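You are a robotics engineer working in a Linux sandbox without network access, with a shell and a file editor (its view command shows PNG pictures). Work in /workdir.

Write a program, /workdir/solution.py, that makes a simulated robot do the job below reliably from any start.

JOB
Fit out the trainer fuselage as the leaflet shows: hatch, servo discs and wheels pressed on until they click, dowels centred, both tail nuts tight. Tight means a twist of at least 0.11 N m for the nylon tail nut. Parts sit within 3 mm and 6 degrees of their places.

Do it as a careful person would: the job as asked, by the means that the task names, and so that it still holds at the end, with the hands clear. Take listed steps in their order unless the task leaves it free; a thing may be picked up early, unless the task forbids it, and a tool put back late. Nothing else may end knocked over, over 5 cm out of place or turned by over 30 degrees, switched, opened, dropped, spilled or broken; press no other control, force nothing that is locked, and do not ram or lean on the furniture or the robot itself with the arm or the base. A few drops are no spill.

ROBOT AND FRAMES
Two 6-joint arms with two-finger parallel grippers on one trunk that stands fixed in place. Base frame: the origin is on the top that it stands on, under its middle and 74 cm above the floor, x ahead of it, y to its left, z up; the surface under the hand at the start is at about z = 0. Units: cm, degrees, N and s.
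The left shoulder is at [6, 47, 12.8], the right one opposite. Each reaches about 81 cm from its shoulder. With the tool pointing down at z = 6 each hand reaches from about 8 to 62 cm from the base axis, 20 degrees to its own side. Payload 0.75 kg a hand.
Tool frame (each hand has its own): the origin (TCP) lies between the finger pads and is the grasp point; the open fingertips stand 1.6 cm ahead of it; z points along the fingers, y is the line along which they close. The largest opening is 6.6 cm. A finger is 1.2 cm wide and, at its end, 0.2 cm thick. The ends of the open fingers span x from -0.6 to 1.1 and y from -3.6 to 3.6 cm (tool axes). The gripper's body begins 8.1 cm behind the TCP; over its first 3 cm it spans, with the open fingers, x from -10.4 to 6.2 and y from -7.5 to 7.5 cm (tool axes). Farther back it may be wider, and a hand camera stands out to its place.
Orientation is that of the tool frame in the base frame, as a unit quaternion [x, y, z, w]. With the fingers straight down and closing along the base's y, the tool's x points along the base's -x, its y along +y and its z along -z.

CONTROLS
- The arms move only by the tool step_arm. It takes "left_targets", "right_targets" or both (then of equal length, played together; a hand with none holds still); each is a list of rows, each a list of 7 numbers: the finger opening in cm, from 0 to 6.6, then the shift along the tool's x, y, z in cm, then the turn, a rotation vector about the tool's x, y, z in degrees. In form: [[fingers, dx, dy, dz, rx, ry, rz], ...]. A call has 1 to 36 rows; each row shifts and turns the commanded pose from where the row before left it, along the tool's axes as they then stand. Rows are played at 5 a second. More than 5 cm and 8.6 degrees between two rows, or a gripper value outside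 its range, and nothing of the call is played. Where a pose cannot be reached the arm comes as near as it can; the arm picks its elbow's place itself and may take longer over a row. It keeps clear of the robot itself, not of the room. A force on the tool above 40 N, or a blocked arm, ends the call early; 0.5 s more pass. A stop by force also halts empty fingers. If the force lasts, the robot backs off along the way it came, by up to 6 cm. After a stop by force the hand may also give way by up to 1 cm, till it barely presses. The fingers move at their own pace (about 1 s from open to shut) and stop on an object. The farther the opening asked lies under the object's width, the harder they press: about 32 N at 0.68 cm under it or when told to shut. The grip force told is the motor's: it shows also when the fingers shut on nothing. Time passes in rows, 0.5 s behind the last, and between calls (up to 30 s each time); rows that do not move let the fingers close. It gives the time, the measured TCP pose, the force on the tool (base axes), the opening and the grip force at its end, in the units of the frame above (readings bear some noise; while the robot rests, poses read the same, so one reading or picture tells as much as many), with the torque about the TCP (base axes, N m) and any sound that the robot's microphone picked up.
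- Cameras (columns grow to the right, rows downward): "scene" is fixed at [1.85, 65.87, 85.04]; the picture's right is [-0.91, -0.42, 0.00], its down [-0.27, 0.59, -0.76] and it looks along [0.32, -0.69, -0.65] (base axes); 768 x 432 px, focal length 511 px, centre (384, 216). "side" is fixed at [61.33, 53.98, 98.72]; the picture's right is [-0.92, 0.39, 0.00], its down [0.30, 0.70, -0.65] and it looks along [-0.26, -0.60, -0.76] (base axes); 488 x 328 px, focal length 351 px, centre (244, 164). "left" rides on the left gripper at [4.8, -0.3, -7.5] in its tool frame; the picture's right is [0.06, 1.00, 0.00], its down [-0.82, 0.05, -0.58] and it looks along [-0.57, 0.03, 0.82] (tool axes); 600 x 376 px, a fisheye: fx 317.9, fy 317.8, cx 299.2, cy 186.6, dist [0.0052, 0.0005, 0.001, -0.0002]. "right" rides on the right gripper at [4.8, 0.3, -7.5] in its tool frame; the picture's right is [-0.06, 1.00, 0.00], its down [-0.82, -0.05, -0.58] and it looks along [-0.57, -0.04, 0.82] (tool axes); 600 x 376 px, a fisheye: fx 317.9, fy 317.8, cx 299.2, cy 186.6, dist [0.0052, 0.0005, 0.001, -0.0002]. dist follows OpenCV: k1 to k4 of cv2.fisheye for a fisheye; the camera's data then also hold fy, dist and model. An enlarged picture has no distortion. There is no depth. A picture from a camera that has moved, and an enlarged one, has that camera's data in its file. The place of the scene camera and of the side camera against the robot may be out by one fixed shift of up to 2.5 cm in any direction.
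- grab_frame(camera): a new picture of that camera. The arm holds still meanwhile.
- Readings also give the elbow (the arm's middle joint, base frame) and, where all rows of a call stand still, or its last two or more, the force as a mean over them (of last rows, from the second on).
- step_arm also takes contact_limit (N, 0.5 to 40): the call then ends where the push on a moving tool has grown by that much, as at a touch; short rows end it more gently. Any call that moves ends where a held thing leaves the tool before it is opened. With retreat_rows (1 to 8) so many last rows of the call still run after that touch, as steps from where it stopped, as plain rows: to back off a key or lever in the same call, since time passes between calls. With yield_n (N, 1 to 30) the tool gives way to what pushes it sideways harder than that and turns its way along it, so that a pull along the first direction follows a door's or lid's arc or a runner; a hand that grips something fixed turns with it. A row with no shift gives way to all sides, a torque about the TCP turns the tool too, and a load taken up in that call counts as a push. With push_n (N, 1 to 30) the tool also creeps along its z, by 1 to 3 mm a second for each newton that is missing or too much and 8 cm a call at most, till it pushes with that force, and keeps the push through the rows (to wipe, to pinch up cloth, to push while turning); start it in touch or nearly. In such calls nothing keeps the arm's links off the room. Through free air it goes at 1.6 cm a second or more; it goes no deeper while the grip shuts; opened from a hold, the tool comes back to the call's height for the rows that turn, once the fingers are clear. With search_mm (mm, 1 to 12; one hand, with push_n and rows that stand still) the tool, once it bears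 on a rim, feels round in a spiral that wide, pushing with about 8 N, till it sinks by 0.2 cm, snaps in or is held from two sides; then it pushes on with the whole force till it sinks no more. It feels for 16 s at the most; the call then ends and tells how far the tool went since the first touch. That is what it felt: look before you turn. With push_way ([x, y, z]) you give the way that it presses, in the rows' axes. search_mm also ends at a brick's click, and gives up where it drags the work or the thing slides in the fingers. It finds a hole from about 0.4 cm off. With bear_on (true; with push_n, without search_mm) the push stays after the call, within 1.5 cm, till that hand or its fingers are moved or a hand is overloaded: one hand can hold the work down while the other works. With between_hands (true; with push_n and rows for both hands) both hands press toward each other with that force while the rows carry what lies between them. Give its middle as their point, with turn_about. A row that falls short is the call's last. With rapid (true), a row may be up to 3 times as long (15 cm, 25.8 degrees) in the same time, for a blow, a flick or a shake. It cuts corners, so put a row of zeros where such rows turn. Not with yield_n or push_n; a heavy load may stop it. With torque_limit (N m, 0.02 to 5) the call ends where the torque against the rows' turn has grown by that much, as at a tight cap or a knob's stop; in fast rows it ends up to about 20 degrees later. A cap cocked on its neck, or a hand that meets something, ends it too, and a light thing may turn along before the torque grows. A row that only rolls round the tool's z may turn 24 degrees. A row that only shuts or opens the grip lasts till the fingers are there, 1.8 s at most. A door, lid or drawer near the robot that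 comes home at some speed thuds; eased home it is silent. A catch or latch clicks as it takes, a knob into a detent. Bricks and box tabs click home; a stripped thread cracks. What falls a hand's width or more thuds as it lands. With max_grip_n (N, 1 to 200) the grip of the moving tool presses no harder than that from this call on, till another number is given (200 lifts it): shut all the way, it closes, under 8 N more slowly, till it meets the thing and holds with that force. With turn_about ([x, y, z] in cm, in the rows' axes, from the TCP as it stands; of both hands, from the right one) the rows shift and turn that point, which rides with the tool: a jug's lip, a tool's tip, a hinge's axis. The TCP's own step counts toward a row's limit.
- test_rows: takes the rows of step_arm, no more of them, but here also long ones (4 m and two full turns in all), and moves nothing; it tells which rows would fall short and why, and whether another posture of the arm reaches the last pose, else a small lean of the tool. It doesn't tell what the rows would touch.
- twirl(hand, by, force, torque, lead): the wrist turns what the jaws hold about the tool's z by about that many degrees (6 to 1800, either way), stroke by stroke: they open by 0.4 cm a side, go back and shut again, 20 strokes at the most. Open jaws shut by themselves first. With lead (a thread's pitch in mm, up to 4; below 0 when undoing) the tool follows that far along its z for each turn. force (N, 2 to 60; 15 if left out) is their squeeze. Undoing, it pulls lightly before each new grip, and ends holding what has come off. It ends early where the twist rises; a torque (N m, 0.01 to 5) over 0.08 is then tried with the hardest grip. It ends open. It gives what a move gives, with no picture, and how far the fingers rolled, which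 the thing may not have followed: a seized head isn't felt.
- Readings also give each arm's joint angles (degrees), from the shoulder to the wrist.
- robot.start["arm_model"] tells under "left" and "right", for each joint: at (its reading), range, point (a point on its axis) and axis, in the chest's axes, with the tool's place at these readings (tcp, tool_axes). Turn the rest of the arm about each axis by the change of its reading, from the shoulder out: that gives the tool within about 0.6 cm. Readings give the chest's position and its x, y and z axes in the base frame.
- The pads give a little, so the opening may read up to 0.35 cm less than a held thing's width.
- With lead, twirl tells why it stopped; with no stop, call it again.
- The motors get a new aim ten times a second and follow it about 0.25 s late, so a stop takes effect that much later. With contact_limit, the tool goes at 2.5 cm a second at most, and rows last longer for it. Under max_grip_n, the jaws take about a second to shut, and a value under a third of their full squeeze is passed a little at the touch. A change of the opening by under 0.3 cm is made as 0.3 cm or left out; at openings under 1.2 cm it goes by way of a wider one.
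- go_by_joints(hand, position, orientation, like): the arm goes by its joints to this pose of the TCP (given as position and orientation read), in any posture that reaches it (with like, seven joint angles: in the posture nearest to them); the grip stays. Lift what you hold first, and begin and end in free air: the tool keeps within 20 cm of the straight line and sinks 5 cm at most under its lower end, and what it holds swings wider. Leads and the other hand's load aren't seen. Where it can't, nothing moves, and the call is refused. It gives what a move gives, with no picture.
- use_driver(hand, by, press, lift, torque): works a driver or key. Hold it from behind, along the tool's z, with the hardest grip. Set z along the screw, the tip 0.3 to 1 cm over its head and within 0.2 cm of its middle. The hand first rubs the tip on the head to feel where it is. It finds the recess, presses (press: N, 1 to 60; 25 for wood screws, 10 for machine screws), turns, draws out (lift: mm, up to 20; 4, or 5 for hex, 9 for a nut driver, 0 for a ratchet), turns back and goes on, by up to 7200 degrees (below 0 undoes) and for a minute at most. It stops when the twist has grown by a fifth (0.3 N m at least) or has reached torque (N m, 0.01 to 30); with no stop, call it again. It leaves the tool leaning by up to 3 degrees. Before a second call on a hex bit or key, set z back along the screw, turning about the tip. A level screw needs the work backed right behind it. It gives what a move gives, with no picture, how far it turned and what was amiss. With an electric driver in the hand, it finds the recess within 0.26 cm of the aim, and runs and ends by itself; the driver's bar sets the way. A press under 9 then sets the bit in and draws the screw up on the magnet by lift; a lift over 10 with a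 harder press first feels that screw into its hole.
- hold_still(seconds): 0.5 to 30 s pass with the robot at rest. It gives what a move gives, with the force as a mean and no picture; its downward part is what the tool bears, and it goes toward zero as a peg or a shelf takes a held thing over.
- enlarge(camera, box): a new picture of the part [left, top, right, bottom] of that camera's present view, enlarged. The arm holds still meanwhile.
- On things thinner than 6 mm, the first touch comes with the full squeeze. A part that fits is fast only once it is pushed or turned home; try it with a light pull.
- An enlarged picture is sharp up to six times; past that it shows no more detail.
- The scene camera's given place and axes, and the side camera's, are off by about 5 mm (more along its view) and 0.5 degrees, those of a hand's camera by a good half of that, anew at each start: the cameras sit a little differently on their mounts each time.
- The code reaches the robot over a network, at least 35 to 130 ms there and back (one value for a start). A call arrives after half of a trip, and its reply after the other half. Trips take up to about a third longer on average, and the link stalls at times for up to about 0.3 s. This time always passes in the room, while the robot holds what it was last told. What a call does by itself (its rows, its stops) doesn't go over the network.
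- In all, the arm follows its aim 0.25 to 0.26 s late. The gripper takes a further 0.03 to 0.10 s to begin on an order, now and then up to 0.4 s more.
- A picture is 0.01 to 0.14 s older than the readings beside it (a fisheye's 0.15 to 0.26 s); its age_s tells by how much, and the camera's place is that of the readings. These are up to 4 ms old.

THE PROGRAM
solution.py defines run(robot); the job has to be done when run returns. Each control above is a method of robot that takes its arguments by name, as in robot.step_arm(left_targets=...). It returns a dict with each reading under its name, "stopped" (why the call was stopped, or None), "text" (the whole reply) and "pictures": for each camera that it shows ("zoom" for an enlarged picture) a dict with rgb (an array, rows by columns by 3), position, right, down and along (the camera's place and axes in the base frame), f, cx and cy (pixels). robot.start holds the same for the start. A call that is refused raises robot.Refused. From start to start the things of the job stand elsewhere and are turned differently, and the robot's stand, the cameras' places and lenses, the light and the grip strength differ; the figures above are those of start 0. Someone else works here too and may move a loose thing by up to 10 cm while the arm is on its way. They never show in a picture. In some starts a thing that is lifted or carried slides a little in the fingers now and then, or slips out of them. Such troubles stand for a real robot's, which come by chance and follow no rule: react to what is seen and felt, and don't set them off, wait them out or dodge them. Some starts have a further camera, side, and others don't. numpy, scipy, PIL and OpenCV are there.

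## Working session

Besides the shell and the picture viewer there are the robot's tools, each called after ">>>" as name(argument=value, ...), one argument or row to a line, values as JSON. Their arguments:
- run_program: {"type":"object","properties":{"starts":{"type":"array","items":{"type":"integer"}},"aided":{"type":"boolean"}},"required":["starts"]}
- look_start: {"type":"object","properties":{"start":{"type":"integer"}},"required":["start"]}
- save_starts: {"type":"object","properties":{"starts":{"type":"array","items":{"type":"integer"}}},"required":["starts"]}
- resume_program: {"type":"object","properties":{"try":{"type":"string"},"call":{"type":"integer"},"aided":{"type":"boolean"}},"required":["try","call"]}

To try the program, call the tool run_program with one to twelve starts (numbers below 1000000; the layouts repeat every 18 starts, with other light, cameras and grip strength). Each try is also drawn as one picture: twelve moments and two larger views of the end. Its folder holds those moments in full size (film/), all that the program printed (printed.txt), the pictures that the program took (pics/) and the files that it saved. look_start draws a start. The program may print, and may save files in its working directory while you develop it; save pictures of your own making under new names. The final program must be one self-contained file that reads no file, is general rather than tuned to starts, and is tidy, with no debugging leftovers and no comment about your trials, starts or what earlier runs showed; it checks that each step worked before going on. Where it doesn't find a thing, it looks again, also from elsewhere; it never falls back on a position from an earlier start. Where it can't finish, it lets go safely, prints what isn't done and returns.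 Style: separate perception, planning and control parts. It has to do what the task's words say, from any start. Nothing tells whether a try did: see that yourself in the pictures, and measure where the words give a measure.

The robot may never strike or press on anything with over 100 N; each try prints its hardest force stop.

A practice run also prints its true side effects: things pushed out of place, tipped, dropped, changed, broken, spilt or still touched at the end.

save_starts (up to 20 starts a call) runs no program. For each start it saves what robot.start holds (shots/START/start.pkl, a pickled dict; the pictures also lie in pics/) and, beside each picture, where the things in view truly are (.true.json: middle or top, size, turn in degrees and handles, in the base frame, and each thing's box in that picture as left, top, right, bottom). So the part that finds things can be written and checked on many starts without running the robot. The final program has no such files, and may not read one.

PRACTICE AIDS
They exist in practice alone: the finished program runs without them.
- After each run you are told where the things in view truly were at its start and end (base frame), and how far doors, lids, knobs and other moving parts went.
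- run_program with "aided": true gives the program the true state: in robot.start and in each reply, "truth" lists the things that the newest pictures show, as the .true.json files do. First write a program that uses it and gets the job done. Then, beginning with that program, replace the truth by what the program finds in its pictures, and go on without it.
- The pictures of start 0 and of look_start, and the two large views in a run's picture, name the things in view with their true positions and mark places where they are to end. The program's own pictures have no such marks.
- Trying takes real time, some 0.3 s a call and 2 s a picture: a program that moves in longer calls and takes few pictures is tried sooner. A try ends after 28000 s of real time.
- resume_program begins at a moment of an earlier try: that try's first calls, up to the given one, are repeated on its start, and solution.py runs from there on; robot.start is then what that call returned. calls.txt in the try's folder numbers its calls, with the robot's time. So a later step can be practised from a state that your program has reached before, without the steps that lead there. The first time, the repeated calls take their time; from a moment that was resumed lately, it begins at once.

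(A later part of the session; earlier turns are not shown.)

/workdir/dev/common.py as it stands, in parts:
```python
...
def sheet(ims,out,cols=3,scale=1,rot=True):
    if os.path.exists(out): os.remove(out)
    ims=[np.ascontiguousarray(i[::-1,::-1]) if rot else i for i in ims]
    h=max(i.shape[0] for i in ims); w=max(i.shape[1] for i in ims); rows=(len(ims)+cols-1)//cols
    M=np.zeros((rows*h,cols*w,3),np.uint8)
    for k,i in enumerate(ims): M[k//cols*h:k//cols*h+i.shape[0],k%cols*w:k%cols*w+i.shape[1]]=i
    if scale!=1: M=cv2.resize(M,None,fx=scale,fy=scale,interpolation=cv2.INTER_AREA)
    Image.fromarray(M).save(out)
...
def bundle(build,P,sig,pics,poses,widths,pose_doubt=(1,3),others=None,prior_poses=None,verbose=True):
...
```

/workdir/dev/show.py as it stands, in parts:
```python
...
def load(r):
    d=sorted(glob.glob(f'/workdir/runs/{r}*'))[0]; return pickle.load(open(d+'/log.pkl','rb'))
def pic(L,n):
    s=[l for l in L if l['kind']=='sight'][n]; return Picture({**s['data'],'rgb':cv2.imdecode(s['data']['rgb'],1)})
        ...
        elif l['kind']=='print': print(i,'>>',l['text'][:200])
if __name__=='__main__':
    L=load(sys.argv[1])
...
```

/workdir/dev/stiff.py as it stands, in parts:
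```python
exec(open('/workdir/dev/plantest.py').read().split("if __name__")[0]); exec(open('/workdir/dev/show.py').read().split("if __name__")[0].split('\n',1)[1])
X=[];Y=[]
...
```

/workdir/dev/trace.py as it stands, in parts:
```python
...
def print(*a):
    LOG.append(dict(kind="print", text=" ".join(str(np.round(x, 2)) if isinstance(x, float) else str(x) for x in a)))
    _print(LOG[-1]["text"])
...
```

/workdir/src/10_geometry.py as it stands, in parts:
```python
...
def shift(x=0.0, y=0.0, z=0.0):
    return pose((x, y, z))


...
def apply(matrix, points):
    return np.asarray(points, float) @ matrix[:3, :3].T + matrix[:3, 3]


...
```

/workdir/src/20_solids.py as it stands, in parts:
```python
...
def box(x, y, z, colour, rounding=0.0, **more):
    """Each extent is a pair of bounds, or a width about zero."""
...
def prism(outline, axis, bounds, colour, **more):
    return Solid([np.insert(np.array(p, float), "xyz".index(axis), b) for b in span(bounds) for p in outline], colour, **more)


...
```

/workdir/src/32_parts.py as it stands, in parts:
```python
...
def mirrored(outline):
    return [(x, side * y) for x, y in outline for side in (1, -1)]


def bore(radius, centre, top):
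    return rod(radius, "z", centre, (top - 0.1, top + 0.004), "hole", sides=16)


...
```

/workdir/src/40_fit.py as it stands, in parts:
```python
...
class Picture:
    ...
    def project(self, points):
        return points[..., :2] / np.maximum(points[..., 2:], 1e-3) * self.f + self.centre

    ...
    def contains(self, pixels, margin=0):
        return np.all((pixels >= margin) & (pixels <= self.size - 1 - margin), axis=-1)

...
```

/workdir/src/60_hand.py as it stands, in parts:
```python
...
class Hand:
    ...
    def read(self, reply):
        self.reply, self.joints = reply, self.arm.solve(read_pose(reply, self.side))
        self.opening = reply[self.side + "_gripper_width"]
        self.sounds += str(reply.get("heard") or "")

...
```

View /workdir/runs/023_start5/film.png

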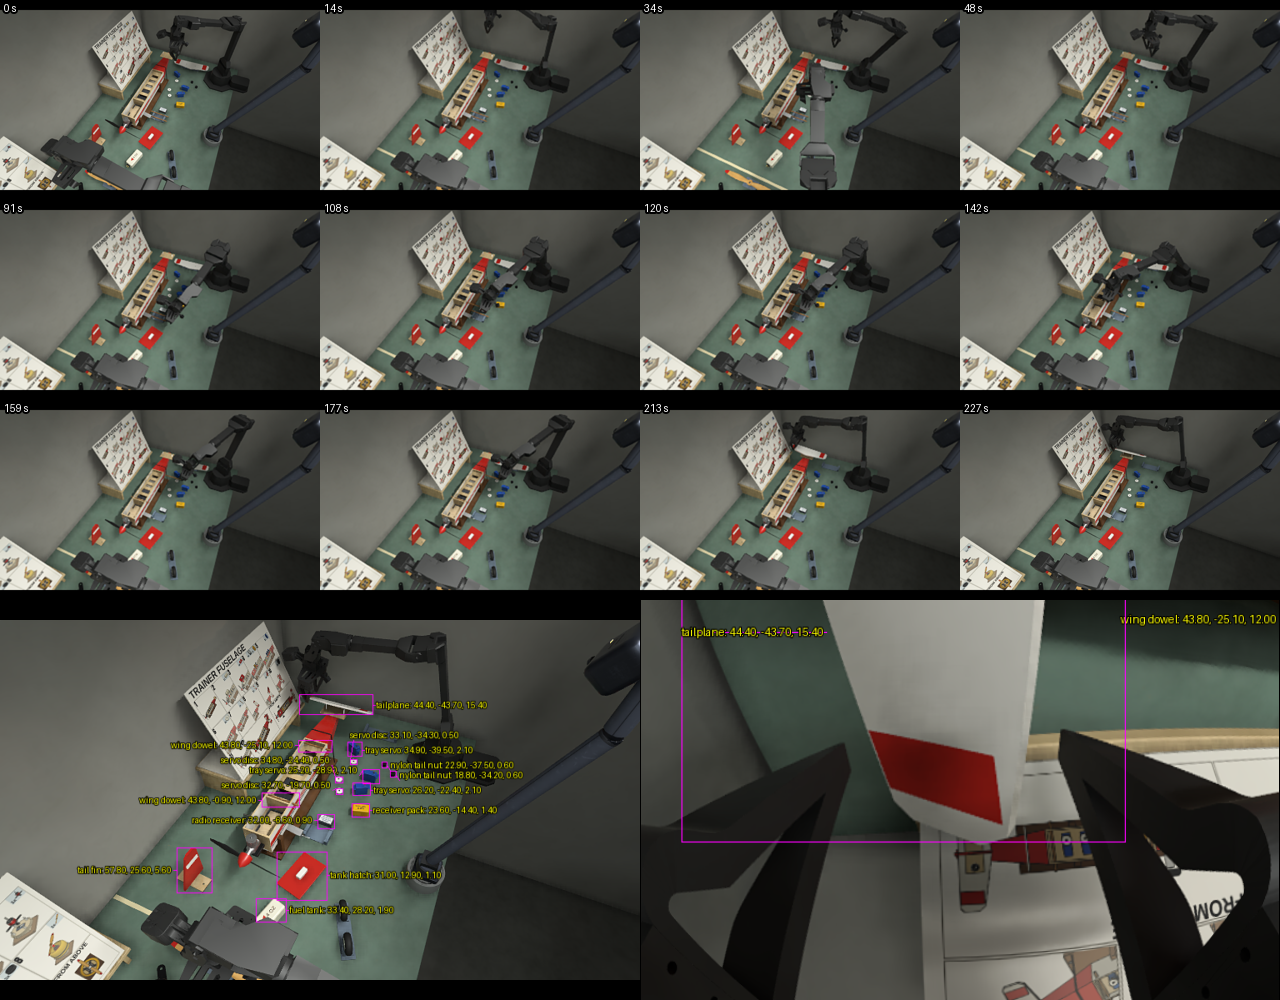

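```bash
cd /workdir && OMP_NUM_THREADS=1 python dev/show.py 023_start5 | tail -32 | cut -c1-230
```

```text
217 t205.4 r fit_part/pick/set_fingers n1  tip [-65.27   5.61   1.28] lag [-0.26  0.33  0.13 -0.05 -0.2   0.35] ++++-- F [ 1.4 -1.9  3.4] o5.82  
218 >> tailplane grip miss [ 0.   -0.09 -0.09] width -0.13
219 t206.8 r pick/slide/follow n4  tip [-65.25   5.63   3.83] lag [-0.3   0.99  0.98  0.19  0.08 -0.21] +---++ F [-1.2  0.  -3.7] o5.82  
220 t213.0 r go/travel/follow n21  tip [-55.67  -9.75  16.56] lag [-0.23  0.2   1.16 -0.06  0.01  0.06] ++--++ F [-5.9 -1.4 -1.7] o5.79  
222   fit s28 tailplane q0.90 n746 s1.4 d [-0.41  0.02 -1.09] [-6.67 -0.17  2.74]
223   fit s28 tailplane q0.90 n745 s2.9 d [-0.41  0.02 -1.09] [-6.67 -0.18  2.74]
224   fit s28 fuselage q0.57 n31 s0.5 d [ 0.    0.01 -0.  ] [0.01 0.01 0.08]
225   homed [0.84 0.07 0.17]
226   homed [0.49 0.01 0.2 ]
227   homed [0.18 0.01 0.06]
229   fit s29 tailplane q0.92 n746 s0.0 d [-0.  0. -0.] [ 0.   -0.05  0.01]
230   fit s29 tailplane q0.92 n745 s0.0 d [-0.  0. -0.] [-0.   -0.06  0.01]
231   fit s29 fuselage q0.65 n40 s1.2 d [-0.06  0.02 -0.06] [ 0.11  0.08 -0.03]
232   homed [-0.13  0.02  0.12]
233   homed [0.93 0.14 0.16]
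234   homed [0.47 0.03 0.32]
235   homed [0.3  0.02 0.1 ]
237   fit s30 tailplane q0.92 n745 s0.0 d [ 0.   -0.   -0.01] [-0.06  0.03 -0.  ]
238   fit s30 tailplane q0.92 n745 s0.0 d [ 0.   -0.   -0.01] [-0.06  0.02 -0.  ]
239   fit s30 fuselage q0.75 n59 s1.1 d [-0.05 -0.   -0.06] [0.09 0.08 0.  ]
240   homed [ 0.06 -0.01  0.04]
241   homed [ 0.02 -0.01  0.03]
242 >> tailplane try 0 offset [0. 0. 0.] miss [ 0.01 -0.01 -0.14]
243   homed [ 0.   -0.05  0.1 ]
244 t223.3 r insert/stroke/follow n5  tip [-55.78  -9.75  13.01] lag [ 0.26  0.26  0.07  0.22  0.13 -0.23] -++--+ F [1.2 0.  3.9] o5.79  
245 t224.3 r insert/stroke/follow n2  tip [-55.82  -9.84  12.71] lag [ 0.27  0.34 -0.07  0.07  0.09 -0.07] -++--+ F [0.8 0.5 4.7] o5.79  
246 >> tailplane short 0.01 
247 t225.2 r insert/let_go/set_fingers n1  tip [-55.86  -9.8   12.56] lag [ 0.16  0.4   0.14  0.22 -0.09 -0.2 ] -++--+ F [-0.2  0.6  2.4] o6.59  
248 t226.8 r let_go/slide/follow n5  tip [-55.89  -9.13  16.08] lag [-0.4   1.76  1.08  0.11  0.08 -0.37] +---++ F [ 0.  -0.1 -3.4] o6.59  
250   fit s31 fuselage q0.52 n214 s0.8 d [-0.02  0.05  0.02] [-0.04  0.    0.02]
251   fit s31 tailplane q0.60 n621 s5.1 d [-0.93 -0.42 -0.21] [-2.21  0.55  3.65]
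252 >> tailplane seen 0.6 [-0.99 -0.57 -0.18] 2.71 3.4
```

```bash
cd /workdir && cat src/40_fit.py src/44_calibration.py src/46_scene.py
```

```text
# ======================================================================================================
# PERCEPTION: fitting the outline of a shape to pictures
# ======================================================================================================
class Picture:
    """A distortion-free picture with its lens data and the camera's pose as it is read."""

    def __init__(self, data):
        self.rgb, self.f, self.centre = data["rgb"], float(data["f"]), np.array([data["cx"], data["cy"]]) - 0.5
        self.size = np.array(self.rgb.shape[1::-1])
        axes = Rotation.from_matrix(np.array([data["right"], data["down"], data["along"]]).T).as_matrix()
        self.camera = pose(data["position"], axes)
        self.levels = {}

    def project(self, points):
        return points[..., :2] / np.maximum(points[..., 2:], 1e-3) * self.f + self.centre

    def rays(self, pixels):
        return np.concatenate([(pixels - self.centre) / self.f, np.ones(pixels.shape[:-1] + (1,))], axis=-1)

    def contains(self, pixels, margin=0):
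        return np.all((pixels >= margin) & (pixels <= self.size - 1 - margin), axis=-1)

    def read(self, pixels, blur):
        """Colours at these pixels (rows x columns x 2) of the picture blurred by that much."""
        if blur not in self.levels:
            self.levels[blur] = cv2.GaussianBlur(self.rgb.astype(np.float32), (0, 0), blur)
        return cv2.remap(self.levels[blur], pixels.astype(np.float32), None, cv2.INTER_LINEAR, borderMode=cv2.BORDER_REPLICATE)


def tone(log_colours):
    """Log colours as brightness and two hue values, the hue weighted as the more dependable."""
    return log_colours @ np.array([[0.33, 0.9, 0.5], [0.34, -0.9, 0.5], [0.33, 0.0, -1.0]], np.float32)


class Outline:
    """Points on the visible edges of solids (given in the camera's frame), with the change of colour due at each."""

    def __init__(self, picture, solids, count, scale=1.0):
        ends, source = [np.zeros((0, 2, 3))], [np.zeros((0, 3), int)]
        for index, solid in enumerate(solids):
            if solid.traced:
                facing = (solid.planes[:, 3] > 0)[solid.sides]
                pairs = solid.ends[(facing[:, 0] != facing[:, 1]) | (solid.sharp & facing[:, 0])]
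                ends.append(solid.points[pairs])
                source.append(np.c_[np.full(len(pairs), index), pairs])
        ends, source = np.concatenate(ends), np.concatenate(source)
        low, high = self.clipped(picture, ends)
        along = ends[:, 1] - ends[:, 0]
        first, last = ends[:, 0] + low[:, None] * along, ends[:, 0] + high[:, None] * along
        chord = picture.project(last) - picture.project(first)
        length = np.linalg.norm(chord, axis=1) * (high > low)
        total = np.r_[0, np.cumsum(length)]
        marks = np.arange(1.0, total[-1], max(2.5 * scale, total[-1] / (3 * count)))
        edge = np.searchsorted(total, marks) - 1
        share = (marks - total[edge]) / length[edge]
        share = share * first[edge, 2] / (share * first[edge, 2] + (1 - share) * last[edge, 2])
        share = low[edge] + share * (high - low)[edge]
        points = ends[edge, 0] + share[:, None] * along[edge]
        pixels, normals = picture.project(points), unit(chord[edge] @ [[0, 1], [-1, 0]])
        rays = picture.rays(np.concatenate([pixels, pixels + 1.2 * scale * normals, pixels - 1.2 * scale * normals]))
        depth, paint, face = (np.array(np.split(a, 3)) for a in cast(solids, rays))
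        depth = np.minimum(depth, 1e3)
        gap = np.abs(np.sum(face[1] * (rays[2 * len(points):] * depth[2][:, None] - points), axis=1))
        crease = (np.sum(face[1] * face[2], axis=1) < 0.7) | (gap > 0.3)
        visible = (depth[0] > points[:, 2] - 0.04) & (depth[1:].min(0) > points[:, 2] - 0.5)
        keep = visible & ((paint[1] != paint[2]) | crease)
        change = tone(LOG_COLOURS[paint[1]] - LOG_COLOURS[paint[2]]) * [0.6, 1, 1]
        contrast = np.linalg.norm(change, axis=1)
        self.known = ((contrast > 0.12) & ~CHANGEABLE[paint[1]] & ~CHANGEABLE[paint[2]])[keep]
        self.weight = np.where(self.known, np.clip(0.5 + contrast[keep], 0, 1), 0.45)
        self.change, self.source, self.share = unit(change)[keep], source[edge][keep], share[keep]
        self.picture, self.points, self.pixels, self.normals = picture, points[keep], pixels[keep], normals[keep]

    @staticmethod
    def clipped(picture, ends):
        """The stretch of each edge that lies in the picture."""
        (left, top, _), (right, bottom, _) = picture.rays(np.array([[3.0, 3.0], picture.size - 4.0]))
        inside = ends @ np.array([[1, 0, -left], [-1, 0, right], [0, 1, -top], [0, -1, bottom]]).T
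        slope = inside[:, 1] - inside[:, 0]
        slope[slope == 0] = 1e-12
        crossing = -inside[:, 0] / slope
        return np.where(slope > 0, crossing, 0).max(1).clip(0, 1), np.where(slope < 0, crossing, 1).min(1).clip(0, 1)

    def gradient(self):
        """Pixels that each point moves across its edge, per centimetre along the camera's axes."""
        flat = self.normals * self.picture.f / self.points[:, 2:]
        return np.c_[flat, -np.sum(flat * self.points[:, :2], axis=1) / self.points[:, 2]]

    def jacobian(self):
        gradient = self.gradient()
        return np.c_[gradient, np.cross(self.points, gradient)]

    def response(self, reach, scale):
        """How much the picture looks like the due edge at whole steps of `scale` pixels to either side."""
        steps = np.arange(-reach - 1, reach + 2) * scale
        pixels = self.pixels[:, None] + steps[:, None] * self.normals[:, None]
        tangent = (self.normals @ [[0, 1], [-1, 0]])[:, None] * scale
        colours = sum(self.picture.read(pixels + side * tangent, 0.7 * scale) for side in (-1, 0, 1)) / 3
        rise = tone((colours[:, 2:] - colours[:, :-2]) / (colours[:, 1:-1].mean(2, keepdims=True) + 20))
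        plain = tone(colours[:, 2:] - colours[:, :-2])
        signed = np.einsum("ijk,ik->ij", rise, self.change)
        size = np.linalg.norm(rise, axis=2)
        strength = np.where(self.known[:, None], np.maximum(signed, 0.12 * size), size)
        sharpness = np.linalg.norm(plain, axis=2)
        return strength / (strength + 0.07) * self.picture.contains(pixels[:, 1:-1], 1), sharpness


class Evidence:
    """The edges found across an outline's points: for each point, the best few offsets and their scores."""

    def __init__(self, outline, reach, scale):
        score, sharpness = outline.response(reach, scale)
        middle, before, after = sharpness[:, 1:-1], sharpness[:, :-2], sharpness[:, 2:]
        peaks = np.where((middle >= before) & (middle > after), score[:, 1:-1], 0)
        peaks = np.clip((peaks - 0.15) / 0.7, 0, 1)
        order = np.argsort(-peaks, axis=1)[:, :8]
        take = lambda values: np.take_along_axis(values, order, 1)
        vertex = 0.5 * (take(before) - take(after)) / np.minimum(take(before + after - 2 * middle), -1e-6)
        self.offsets = (order + 1 - reach + vertex.clip(-0.5, 0.5)) * scale
        self.scores = take(peaks)

    def match(self, predicted, width):
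        """For each point the edge that goes best with the predicted offset, and how well."""
        merit = self.scores * np.exp(-0.5 * ((self.offsets - predicted[:, None]) / width[:, None]) ** 2)
        best, rows = merit.argmax(1), np.arange(len(merit))
        return self.offsets[rows, best], merit[rows, best]


class Fit:
    """A pose in the camera's frame, its covariance, and the share of the outline that the pictures bear out."""

    def __init__(self, found, covariance, quality=0.0, count=0, surprise=0.0):
        self.pose, self.covariance, self.quality, self.count, self.surprise = found, covariance, quality, count, surprise

    def spread(self, point):
        """Deviation of the place of a point of the shape, in centimetres."""
        return np.sqrt(np.trace(carried(self.covariance, shift(*-apply(self.pose, point)))[:3, :3]))


def search(design, evidence, weight, scale):
    """Promising starts, in units of the prior's deviations, from a grid over its most telling directions."""
    _, sizes, axes = np.linalg.svd(design, full_matrices=False)
    sizes = sizes / np.sqrt(len(design))
    step = 1.5 * scale
    while np.prod(2 * np.floor(2.8 * sizes / step) + 1) > 6000:
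        step *= 1.15
    ticks = [np.arange(-n, n + 1) * step / max(size, 1e-9) for size in sizes for n in [int(2.8 * size / step)]]
    grid = np.array(list(itertools.product(*ticks))) @ axes
    grid = grid[np.sum(grid ** 2, axis=1) < 13]
    some = np.arange(0, len(design), 1 + len(design) // 300)
    reach = int(np.abs(evidence.offsets).max() / scale) + 3
    offsets = np.arange(-reach, reach + 1) * scale
    field = (evidence.scores[some, :, None] * np.exp(-0.5 * ((evidence.offsets[some, :, None] - offsets) / step) ** 2)).max(1)
    cells = np.rint(grid @ design[some].T / scale).astype(int).clip(-reach, reach) + reach
    merit = field[np.arange(len(some)), cells] @ weight[some] / weight[some].sum() - 0.003 * np.sum(grid ** 2, axis=1)
    starts = []
    for index in np.argsort(-merit)[:200]:
        if len(starts) < 6 and all(np.sqrt(np.mean((design @ (grid[index] - s)) ** 2)) > 2 * step for s in starts):
            starts.append(grid[index])
    return starts, step


def settle(design, evidence, weight, start, prior_offset, widths, noise):
    """Robust least squares from a start; gives the step, its information matrix and each point's merit."""
    step = start
    for width in widths:
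        offsets, merit = evidence.match(design @ step, width * np.ones(len(design)))
        share = weight * merit / noise ** 2
        information = design.T @ (design * share[:, None]) + np.eye(len(step))
        step = np.linalg.solve(information, design.T @ (share * offsets) - prior_offset)
    return step, information, evidence.match(design @ step, widths[-1] * np.ones(len(design)))[1]


def fit(pictures, solids, guess, covariance, others=(), count=450):
    """Fits solids to pictures taken from one place. `guess` is their pose in the camera's frame, `covariance` that of
    a twist in that frame, and `others` are solids in that frame which may hide them or lie behind them."""
    values, vectors = np.linalg.eigh(covariance)
    root = vectors * np.sqrt(np.maximum(values, 1e-14))
    others = placed(others, np.eye(4), traced=False)
    found, state, left, result = guess, np.zeros(6), np.eye(6), Fit(guess, covariance)
    calm = 0
    for _ in range(9):
        scene = placed(solids, found) + others
        outlines = [o for o in (Outline(p, scene, count) for p in pictures) if len(o.points)]
        if sum(len(o.points) for o in outlines) < 15:
            return Fit(guess, covariance)
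        design = np.vstack([o.jacobian() for o in outlines]) @ root
        motion = np.sqrt(np.mean(np.sum((design @ left) ** 2, axis=1)))
        scale = 1 if motion < 6 else 2 if motion < 20 else 3 if motion < 40 else 5
        reach = int(np.clip(3.2 * motion / scale + 4, 5, 60))
        parts = [Evidence(o, reach, scale) for o in outlines]
        evidence, weight = parts[0], np.concatenate([o.weight for o in outlines])
        evidence.offsets, evidence.scores = np.vstack([e.offsets for e in parts]), np.vstack([e.scores for e in parts])
        noise = 0.35 * scale * np.sqrt(max(1.0, len(design) / 40))
        starts, width = search(design @ left, evidence, weight, scale) if motion > 2 else ([np.zeros(6)], 1.5)
        widths = np.geomspace(1.3 * width, 0.9 * scale, 7)
        trials = [settle(design, evidence, weight, left @ start, state, widths, noise) for start in starts]
        step, information, merit = max(trials, key=lambda t: t[2] @ weight / weight.sum() - 0.004 * np.sum((state + t[0]) ** 2))
        state = state + step
        found = twist_pose(root @ step) @ found
        moved = np.sqrt(np.mean((design @ step) ** 2))
        result = Fit(found, root @ np.linalg.inv(information) @ root.T, merit @ weight / weight.sum(), len(design), np.linalg.norm(state))
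        calm = calm + 1 if scale == 1 and moved < 1.0 else 0
        if calm >= 2 or (calm and moved < 0.25):
            break
        left = left * min(0.6, max(0.3 * moved, 0.7 * scale) / max(motion, 1e-6))
    return result


# ======================================================================================================
# PERCEPTION: where the hands truly are. From here on, poses are in the fuselage's frame.
# ======================================================================================================
SIDES = ("left", "right")


def read_pose(readings, side):
    return pose(readings[side + "_position"], Rotation.from_quat(readings[side + "_orientation"]).as_matrix())


def twist_spread(centimetres, degrees):
    return np.r_[[centimetres] * 3, [np.radians(degrees)] * 3]


class Calibration:
    """A Kalman filter over the fuselage's x, y and heading and, for each arm, its joint offsets, its camera's mount,
    its footing, and a remainder that holds only near the posture in which it was seen."""
    OFFSETS, MOUNT, FOOTING, REMAINDER = np.arange(24).reshape(4, 6)
    ARM_SPREAD = np.r_[0.8, 0.4, 0.4, 2.5, 2.5, 2.5, twist_spread(0.3, 0.3), twist_spread(0.1, 0.12), twist_spread(0.06, 0.13)]

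    def __init__(self, start):
        self.arms = {side: Kinematics(start, side) for side in SIDES}
        self.drawn_mounts = {side: inverse(read_pose(start, side)) @ Picture(start["pictures"][side]).camera for side in SIDES}
        self.first = {"left": 3, "right": 27}
        self.postures = {side: np.zeros(6) for side in SIDES}
        self.state = np.r_[42.0, 12.0, 90.0, np.zeros(48)]
        self.covariance = np.diag(np.r_[1.5, 1.5, 2, self.ARM_SPREAD, self.ARM_SPREAD] ** 2)

    @property
    def fuselage(self):
        """Its pose in the robot's base frame."""
        return shift(*self.state[:2]) @ spin("z", self.state[2])

    def move_fuselage(self, change):
        found = self.fuselage @ change
        self.state[:3] = *found[:2, 3], heading(found)

    def value(self, side, part):
        return self.state[self.first[side] + part]

    def mount(self, side):
        return twist_pose(self.value(side, self.MOUNT)) @ self.drawn_mounts[side]

    def base(self, side):
        shoulder = pose(self.arms[side].shoulder)
        return inverse(self.fuselage) @ shoulder @ twist_pose(self.value(side, self.FOOTING)) @ inverse(shoulder)

    def links(self, side, joints):
        """The true frames of the joints and, last, of the tool, at these joint readings."""
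        frames = self.base(side) @ np.array(self.arms[side].frames(joints + self.value(side, self.OFFSETS)))
        frames[-1] = frames[-1] @ twist_pose(self.value(side, self.REMAINDER))
        return frames

    def tool(self, side, joints):
        return self.links(side, joints)[-1]

    def joints(self, side, tools):
        """The joint readings at which the tool truly has these poses."""
        bare = inverse(self.base(side)) @ tools @ inverse(twist_pose(self.value(side, self.REMAINDER)))
        return self.arms[side].solve(bare) - self.value(side, self.OFFSETS)

    def arrive(self, side, joints):
        """Lets the remainder fade with the way that the arm has gone."""
        kept = np.exp(-np.linalg.norm(joints - self.postures[side]) / 60)
        slots, self.postures[side] = self.first[side] + self.REMAINDER, joints
        self.state[slots] *= kept
        self.covariance[slots] *= kept
        self.covariance[:, slots] *= kept
        self.covariance[slots, slots] += (1 - kept ** 2) * self.ARM_SPREAD[self.REMAINDER] ** 2

    def scene_effect(self, side, joints):
        """How a change of the state moves the fuselage and the table in the camera's frame."""
        arm, tool = self.arms[side], self.fuselage @ self.tool(side, joints)
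        effect = np.zeros((6, len(self.state)))
        effect[:, :3] = adjoint(pose(self.fuselage[:3, 3]))[:, [0, 1, 5]] * [1, 1, np.radians(1)]
        effect[:, self.first[side]:][:, :24] = -np.c_[
            arm.twists(joints + self.value(side, self.OFFSETS)), adjoint(tool), adjoint(pose(arm.shoulder)), adjoint(tool)]
        return adjoint(inverse(tool @ self.mount(side))) @ effect

    def finger_effect(self, side):
        effect = np.zeros((6, len(self.state)))
        effect[:, self.first[side] + self.MOUNT] = -adjoint(inverse(self.mount(side)))
        return effect

    def spread(self, effect):
        return effect @ self.covariance @ effect.T

    def learn(self, effect, guess, prior, found):
        """Takes in a fit that began from this guess and covariance."""
        gain = self.covariance @ effect.T @ np.linalg.inv(prior)
        self.state = self.state + gain @ pose_twist(found.pose @ inverse(guess))
        self.covariance = self.covariance + gain @ (found.covariance - prior) @ gain.T
        self.covariance += np.diag(np.r_[0, 0, 0, 0.01 * self.ARM_SPREAD, 0.01 * self.ARM_SPREAD] ** 2)


# ======================================================================================================
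# PERCEPTION: the things on the bench, and what one picture tells about them
# ======================================================================================================
KIT = {TANK: 1, HATCH: 1, PACK: 1, RECEIVER: 1, SERVO: 3, DISC: 3, DOWEL: 2, TAILPLANE: 1, FIN: 1, NUT: 2, WHEEL: 2}
BENCH = [solid.prepare() for solid in bench_shape()]
OVERHEAD = [solid for solid in FUSELAGE.solids if solid.points[:, 2].min() > 2.5]


class Thing:
    def __init__(self, kind, where, merit=1.0):
        self.kind, self.pose, self.merit = kind, where, merit

    @property
    def centre(self):
        return apply(self.pose, self.kind.centre)

    def solids(self):
        return placed(self.kind.solids, self.pose)

    def leeway(self, centimetres, degrees):
        """The covariance of its pose if it may have shifted and turned that much on the table."""
        return doubt([centimetres, centimetres, 0.03], [0.3, 0.3, degrees if self.kind.period else 0.1], pose(self.centre))

    def footprint(self):
        return cv2.convexHull(apply(self.pose, self.kind.points)[:, :2].astype(np.float32))

    def overlaps(self, other):
        if np.linalg.norm(self.centre - other.centre) > self.kind.radius + other.kind.radius:
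            return False
        first, second = self.footprint(), other.footprint()
        return cv2.intersectConvexConvex(first, second)[0] > 0.15 * min(cv2.contourArea(first), cv2.contourArea(second))


class Scene:
    def __init__(self):
        self.loose, self.fitted, self.stands = [], [], []

    def solids(self, without=None):
        return self.stands + [solid for thing in self.loose + self.fitted if thing is not without for solid in thing.solids()]

    def missing(self, kind):
        return KIT[kind] - sum(thing.kind is kind for thing in self.loose + self.fitted)

    def adopt(self, candidates):
        """Takes the likeliest of these for the things that are missing; each place is explained only once."""
        adopted = []
        for thing in sorted(candidates, key=lambda c: -c.merit * c.kind.radius ** 0.15):
            if self.missing(thing.kind) and not any(thing.overlaps(other) for other in self.loose):
                self.loose.append(thing)
                adopted.append(thing)
        return adopted


class Sight:
    """A picture from a hand's camera."""

    def __init__(self, calibration, side, data, opening):
        self.calibration, self.side, self.picture, self.opening = calibration, side, Picture(data), opening
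        self.joints = calibration.arms[side].solve(self.picture.camera @ inverse(calibration.drawn_mounts[side]))
        calibration.arrive(side, self.joints)
        self.carried = []

    @property
    def camera(self):
        return self.calibration.tool(self.side, self.joints) @ self.calibration.mount(self.side)

    def hand(self):
        """The fingers and their load, in the camera's frame."""
        return placed(finger_shape(self.opening) + self.carried, inverse(self.calibration.mount(self.side)))

    def colouring(self, hiding=()):
        return Colouring(self.picture, self.camera, self.hand() + placed(hiding, inverse(self.camera)))

    def shows(self, thing):
        """Whether a thing lies in the picture, hidden neither by the hand nor by the fuselage."""
        points = apply(inverse(self.camera) @ thing.pose, thing.kind.points[::1 + len(thing.kind.points) // 30])
        depth = cast(self.hand() + placed(FUSELAGE.solids, inverse(self.camera)), points)[0]
        return np.mean(self.picture.contains(self.picture.project(points), 5) & (depth > 0.99)) > 0.9

    def teach(self, effect, solids, guess, noise, others, least):
        prior = self.calibration.spread(effect) + noise
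        found = fit([self.picture], solids, guess, prior, others)
        good = found.quality > least and found.count > 60 and found.surprise < 6.5
        if good:
            self.calibration.learn(effect, guess, prior, found)
        return good

    def fix_on_fingers(self):
        guess = inverse(self.calibration.mount(self.side))
        return self.teach(self.calibration.finger_effect(self.side), finger_shape(self.opening), guess, doubt(0.03, 0.1), [], 0.5)

    def fix_on_fuselage(self, others=(), least=0.55):
        effect, guess = self.calibration.scene_effect(self.side, self.joints), inverse(self.camera)
        return self.teach(effect, FUSELAGE.solids, guess, doubt(0.02, 0.06), self.hand() + placed(others, guess), least)

    def measure(self, thing, covariance, others=()):
        """Fits a thing that is not held; `covariance` is that of its pose, in the fuselage's frame."""
        view = inverse(self.camera)
        prior = carried(covariance, view) + self.calibration.spread(self.calibration.scene_effect(self.side, self.joints))
        found = fit([self.picture], thing.kind.solids, view @ thing.pose, prior,
                    self.hand() + placed(FUSELAGE.solids + list(others), view), 300)
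        found.pose, found.covariance = self.camera @ found.pose, carried(found.covariance, self.camera)
        return found

    def measure_held(self, kind, hold, covariance, others=()):
        """Fits a held thing; its pose `hold` and the covariance are in the tool's frame."""
        mount = self.calibration.mount(self.side)
        found = fit([self.picture], kind.solids, inverse(mount) @ hold, carried(covariance, inverse(mount)),
                    self.hand() + placed(FUSELAGE.solids + list(others), inverse(self.camera)))
        found.pose, found.covariance = mount @ found.pose, carried(found.covariance, mount)
        return found

    def candidates(self, kinds):
        """What may be things of these kinds on the table."""
        colouring, found = self.colouring(OVERHEAD), []
        for kind in kinds:
            for rest in kind.rests:
                tried = []
                for score, where in notice(kind, rest, colouring):
                    thing, turn = Thing(kind, where), heading(where @ inverse(rest))
                    if any(np.linalg.norm(thing.centre - at) < 0.8 and abs(wrap(turn - way, kind.period or 1)) < 30 for at, way in tried):
                        continue
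                    tried.append((thing.centre, turn))
                    seen = self.measure(thing, thing.leeway(0.3, 6))
                    if seen.quality > 0.5 and score * seen.quality > 0.3:
                        found.append(Thing(kind, seen.pose, score * seen.quality))
        return found
```

```bash
cd /workdir && OMP_NUM_THREADS=1 python dev/show.py 023_start5 p 27 28 30 31
```

```text
(no output)
```

View /workdir/v/a.png

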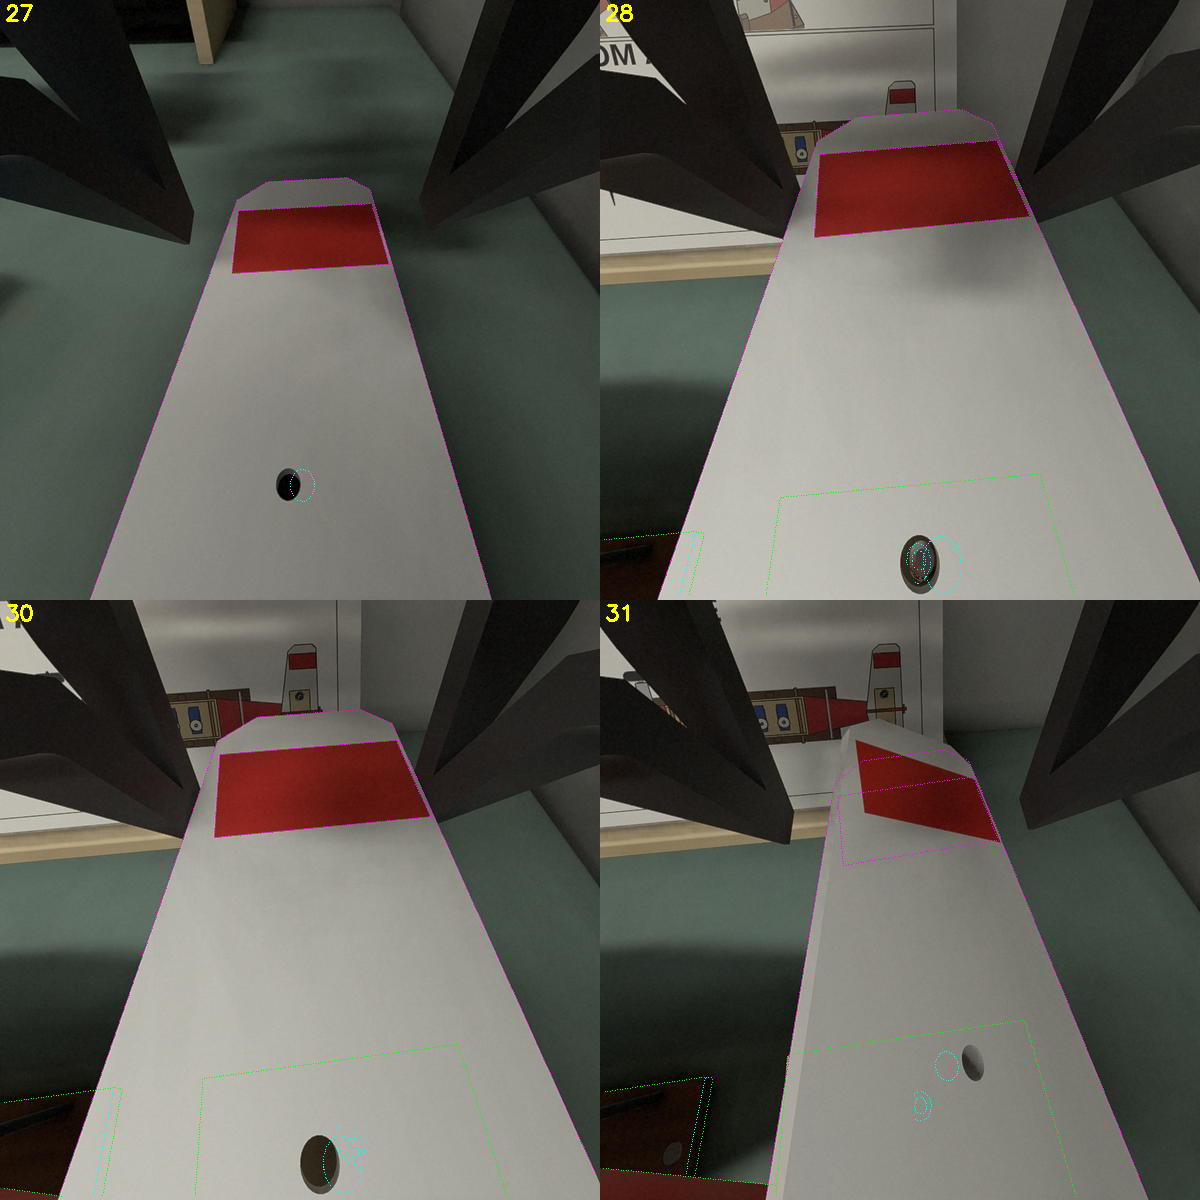

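```bash
cd /workdir && cat dev/common.py && cat > dev/holes.py <<'E'
exec(open('/workdir/dev/show.py').read().split("if __name__")[0])
def rectify(p,T,z,xr,yr,res=40):
    X,Y=np.meshgrid(np.arange(xr[0],xr[1],1/res),np.arange(yr[0],yr[1],1/res))
    px=p.project(apply(T,np.dstack([X,Y,np.full(X.shape,z)])))
    return cv2.remap(p.rgb,px.astype(np.float32),None,cv2.INTER_CUBIC)
ims=[]
for r in sys.argv[1:]:
    L=load(r)
    last={}
    for l in L:
        if l['kind']=='fit' and l['name'] in('tailplane','fin') and l['quality']>.75: last[l['sight'],l['name']]=l
    for (n,name),l in last.items():
        p=pic(L,n); z=.6 if name=='tailplane' else .4
        for s in(1,-1):
            if p.contains(p.project(apply(l['pose'],[0,s*3.25,z])),10):
                im=rectify(p,l['pose'],z,(-1,1),(s*3.25-1,s*3.25+1),60).copy()
                cv2.circle(im,(60,60),int(.26*60),(0,255,255),1); cv2.putText(im,f'{r[:3]} {n} {name[0]}{s}',(2,12),0,.4,(255,0,255),1); ims.append(im)
print(len(ims))
sheet(ims,'/workdir/v/a.png',6,1.6,rot=False)
E
OMP_NUM_THREADS=1 python dev/holes.py 023_start5 $(ls runs | grep 020)
```

```text
import sys,glob,pickle,time,json,os
from PIL import Image
for f in sorted(glob.glob('/workdir/src/*.py')): exec(compile(open(f).read(),f,'exec'))
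np.set_printoptions(precision=2,suppress=True,linewidth=220)
def draw(pic,solids,others=(),col=(255,0,255),img=None,count=900):
    img=pic.rgb.copy() if img is None else img
    o=Outline(pic,list(solids)+placed(others,np.eye(4),False),count)
    for p,k in zip(o.pixels,o.known):
        x,y=np.rint(p).astype(int); img[y,x]=col if k else (0,255,255)
    return img
def sheet(ims,out,cols=3,scale=1,rot=True):
    if os.path.exists(out): os.remove(out)
    ims=[np.ascontiguousarray(i[::-1,::-1]) if rot else i for i in ims]
    h=max(i.shape[0] for i in ims); w=max(i.shape[1] for i in ims); rows=(len(ims)+cols-1)//cols
    M=np.zeros((rows*h,cols*w,3),np.uint8)
    for k,i in enumerate(ims): M[k//cols*h:k//cols*h+i.shape[0],k%cols*w:k%cols*w+i.shape[1]]=i
    if scale!=1: M=cv2.resize(M,None,fx=scale,fy=scale,interpolation=cv2.INTER_AREA)
    Image.fromarray(M).save(out)
class NS(dict):
    __getattr__=dict.__getitem__
def rtool(r,h): return pose(r[h+'_position'],Rotation.from_quat(r[h+'_orientation']).as_matrix())
def bundle(build,P,sig,pics,poses,widths,pose_doubt=(1,3),others=None,prior_poses=None,verbose=True):
    "poses: camera<-model for each picture (list of lists of pictures allowed)"
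    P=NS(P); P0=dict(P); names=[n for n in P if sig.get(n,sig['*'])>0]; sg=np.array([sig.get(n,sig['*']) for n in names]); poses=list(poses)
    for width in widths:
        sol=build(P); base=[s.points for s in sol]; off=np.r_[0,np.cumsum([len(b) for b in base])]; B=np.vstack(base)
        D=np.array([(np.vstack([s.points for s in build(NS({**P,n:P[n]+1e-4}))])-B)/1e-4 for n in names])
        A=[];E=[];W=[]
        for k,(pl,T) in enumerate(zip(pics,poses)):
            pl=pl if isinstance(pl,list) else [pl]; Js=[];es=[];ws=[]
            for pic in pl:
                o=Outline(pic,placed(sol,T)+(placed(others[k],np.eye(4),False) if others else []),1500)
                if len(o.points)<5: continue
                d=D[:,off[o.source[:,0]]+o.source[:,1]]*(1-o.share)[:,None]+D[:,off[o.source[:,0]]+o.source[:,2]]*o.share[:,None]
                Jp=np.einsum('nij,ij->in',d,o.gradient()@T[:3,:3]); sc=1 if width<4 else 2
                Js.append(np.c_[Jp,o.jacobian()]); es.append(Evidence(o,int(3*width/sc+3),sc)); ws.append(o.weight)
            ev=es[0]; ev.offsets,ev.scores=np.vstack([e.offsets for e in es]),np.vstack([e.scores for e in es])
            A.append(np.vstack(Js)); E.append(ev); W.append(np.concatenate(ws))
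        n=len(names); N=n+6*len(pics); x=np.zeros(N)
        for it in range(6):
            H=np.zeros((N,N)); g=np.zeros(N); H[:n,:n]=np.diag(1/sg**2); g[:n]=np.array([P0[m]-P[m] for m in names])/sg**2; q=[]
            for k in range(len(pics)):
                ix=np.r_[np.arange(n),n+6*k+np.arange(6)]
                offs,mer=E[k].match(A[k]@x[ix],np.full(len(A[k]),width)); w=W[k]*mer/(width**2+1)
                H[np.ix_(ix,ix)]+=A[k].T@(A[k]*w[:,None]); g[ix]+=A[k].T@(w*offs)
                if prior_poses:
                    I=np.linalg.inv(prior_poses[k][1]); H[np.ix_(ix[n:],ix[n:])]+=I; g[ix[n:]]+=I@pose_twist(prior_poses[k][0]@inverse(poses[k]))
                else: H[ix[n:],ix[n:]]+=1/np.diag(doubt(*pose_doubt))
                q.append(mer@W[k]/W[k].sum())
            x=np.linalg.solve(H,g)
        for m,d in zip(names,x): P[m]+=d
        poses=[twist_pose(x[n+6*k:n+6*k+6])@T for k,T in enumerate(poses)]
    sd=np.sqrt(np.diag(np.linalg.inv(H)))
    if verbose:
        print('quality',np.array(q)); print(', '.join(f'{m}={P[m]:.3f}'+(f'(±{s:.2f})' if s>0.02 else '') for m,s in zip(names,sd)))
    return P,poses
def survey(n):
    f=glob.glob(f'/workdir/runs/01[34]_start{n}/log.pkl')
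    return pickle.load(open(f[0],'rb')) if f else None
def startof(n): return pickle.load(open(f'/workdir/shots/{n}/start.pkl','rb'))
def truthof(n):
    out={}
    for f in glob.glob(f'/workdir/shots/{n}/pics/*.true.json'):
        for t in json.load(open(f))['things']: out[(t['name'],*t['centre'])]=t
    return list(out.values())
ORIGIN={0:(44,2.5),1:(39,7.5),2:(39,17.5),3:(39,17.5),4:(44,2.5),5:(44,12.5),6:(39,17.5),7:(39,12.5),8:(39,17.5),9:(44,12.5),10:(44,12.5),11:(44,12.5),12:(44,12.5),13:(39,17.5),14:(44,17.5),15:(44,12.5),16:(39,17.5),17:(44,12.5)}
NAMES={'fuel tank':TANK,'receiver pack':PACK,'radio receiver':RECEIVER,'tray servo':SERVO,'wing dowel':DOWEL,'tailplane':TAILPLANE,'tail fin':FIN,'tank hatch':HATCH,'servo disc':DISC,'nylon tail nut':NUT}
def truepose(t):
    k=NAMES[t['name']]; R=spin('z',t['yaw']+180); c=apply(R,k.centre); return shift(t['centre'][0]-c[0],t['centre'][1]-c[1])@R@k.rests[0]
def fusof(n): return shift(*ORIGIN[n%18])@spin('z',90)
6
```

View /workdir/v/a.png

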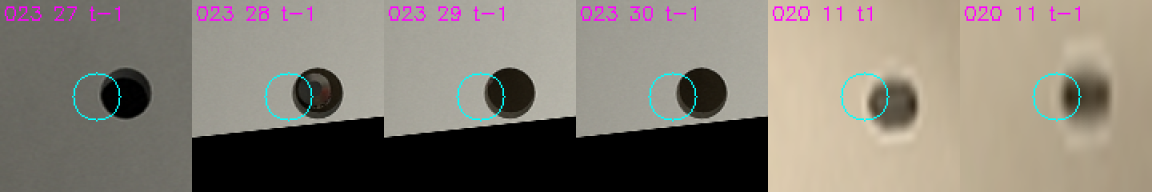

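```bash
cd /workdir && cat > dev/refit.py <<'E'
exec(open('/workdir/dev/show.py').read().split("if __name__")[0])
def fits(L,name,q=0.7):
    last={}
    for l in L:
        if l['kind']=='fit' and l['name']==name and l['quality']>q: last[l['sight']]=l
    return last
def sights(L): return [l for l in L if l['kind']=='sight']
if __name__=='__main__':
    L=load('023_start5'); F=fits(L,'tailplane',.75); print(list(F))
    def build(P):
        return [prism(mirrored([(P.a,0),(P.b,P.by),(P.c,13),(P.d,13),(P.e,P.ey),(P.f,0)]),'z',(0,.6),'white'),
          *[box((P.r0,P.r1),(s*P.ry0,s*P.ry1),(.5,.604),'red') for s in(1,-1)],*[bore(P.r,(0,s*P.hy),.6) for s in(1,-1)]]
    P=dict(a=4.0,b=1.8,by=12,c=.6,d=-2.8,e=-3.6,ey=12.2,f=-3.59,r0=-3.5,r1=1.7,ry0=8.6,ry1=11.4,r=.26,hy=3.3)
    ns=list(F); pics=[pic(L,n) for n in ns]; poses=[F[n]['pose']@shift(.3) for n in ns]
    L2=load([r for r in sorted(os.listdir('/workdir/runs')) if r.startswith('020')][0])
    for r in [r for r in sorted(os.listdir('/workdir/runs')) if r.startswith('020')]:
        L2=load(r); F2=fits(L2,'tailplane',.75); pics+=[pic(L2,n) for n in F2]; poses+=[F2[n]['pose']@shift(.3) for n in F2]
    bundle(build,P,{'*':.1,'f':.02},pics,poses,(4,2,1.5,1))
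    L=load('023_start3'); F=fits(L,'fuselage',.55); print({n:(round(l['quality'],2),l['count']) for n,l in F.items()})
E
OMP_NUM_THREADS=1 python dev/refit.py; OMP_NUM_THREADS=1 python dev/show.py 023_start3 p 12 13 15 16
```

```text
[27, 28, 29, 30]
quality [1.   0.94 0.96 0.96 0.94]
a=3.983, b=1.806, by=11.998, c=0.607(±0.02), d=-2.780(±0.03), e=-3.584, ey=12.193(±0.02), f=-3.590, r0=-3.481, r1=1.699, ry0=8.607(±0.02), ry1=11.392, r=0.265, hy=3.309(±0.05)
{0: (np.float64(0.75), 578), 1: (np.float64(0.81), 499), 2: (np.float64(0.77), 428), 3: (np.float64(0.78), 417), 4: (np.float64(0.75), 206), 5: (np.float64(0.85), 249), 6: (np.float64(0.85), 493), 7: (np.float64(0.84), 569), 8: (np.float64(0.87), 604), 9: (np.float64(0.83), 462), 10: (np.float64(0.79), 587), 12: (np.float64(0.79), 381), 13: (np.float64(0.78), 398), 14: (np.float64(0.88), 432)}
```

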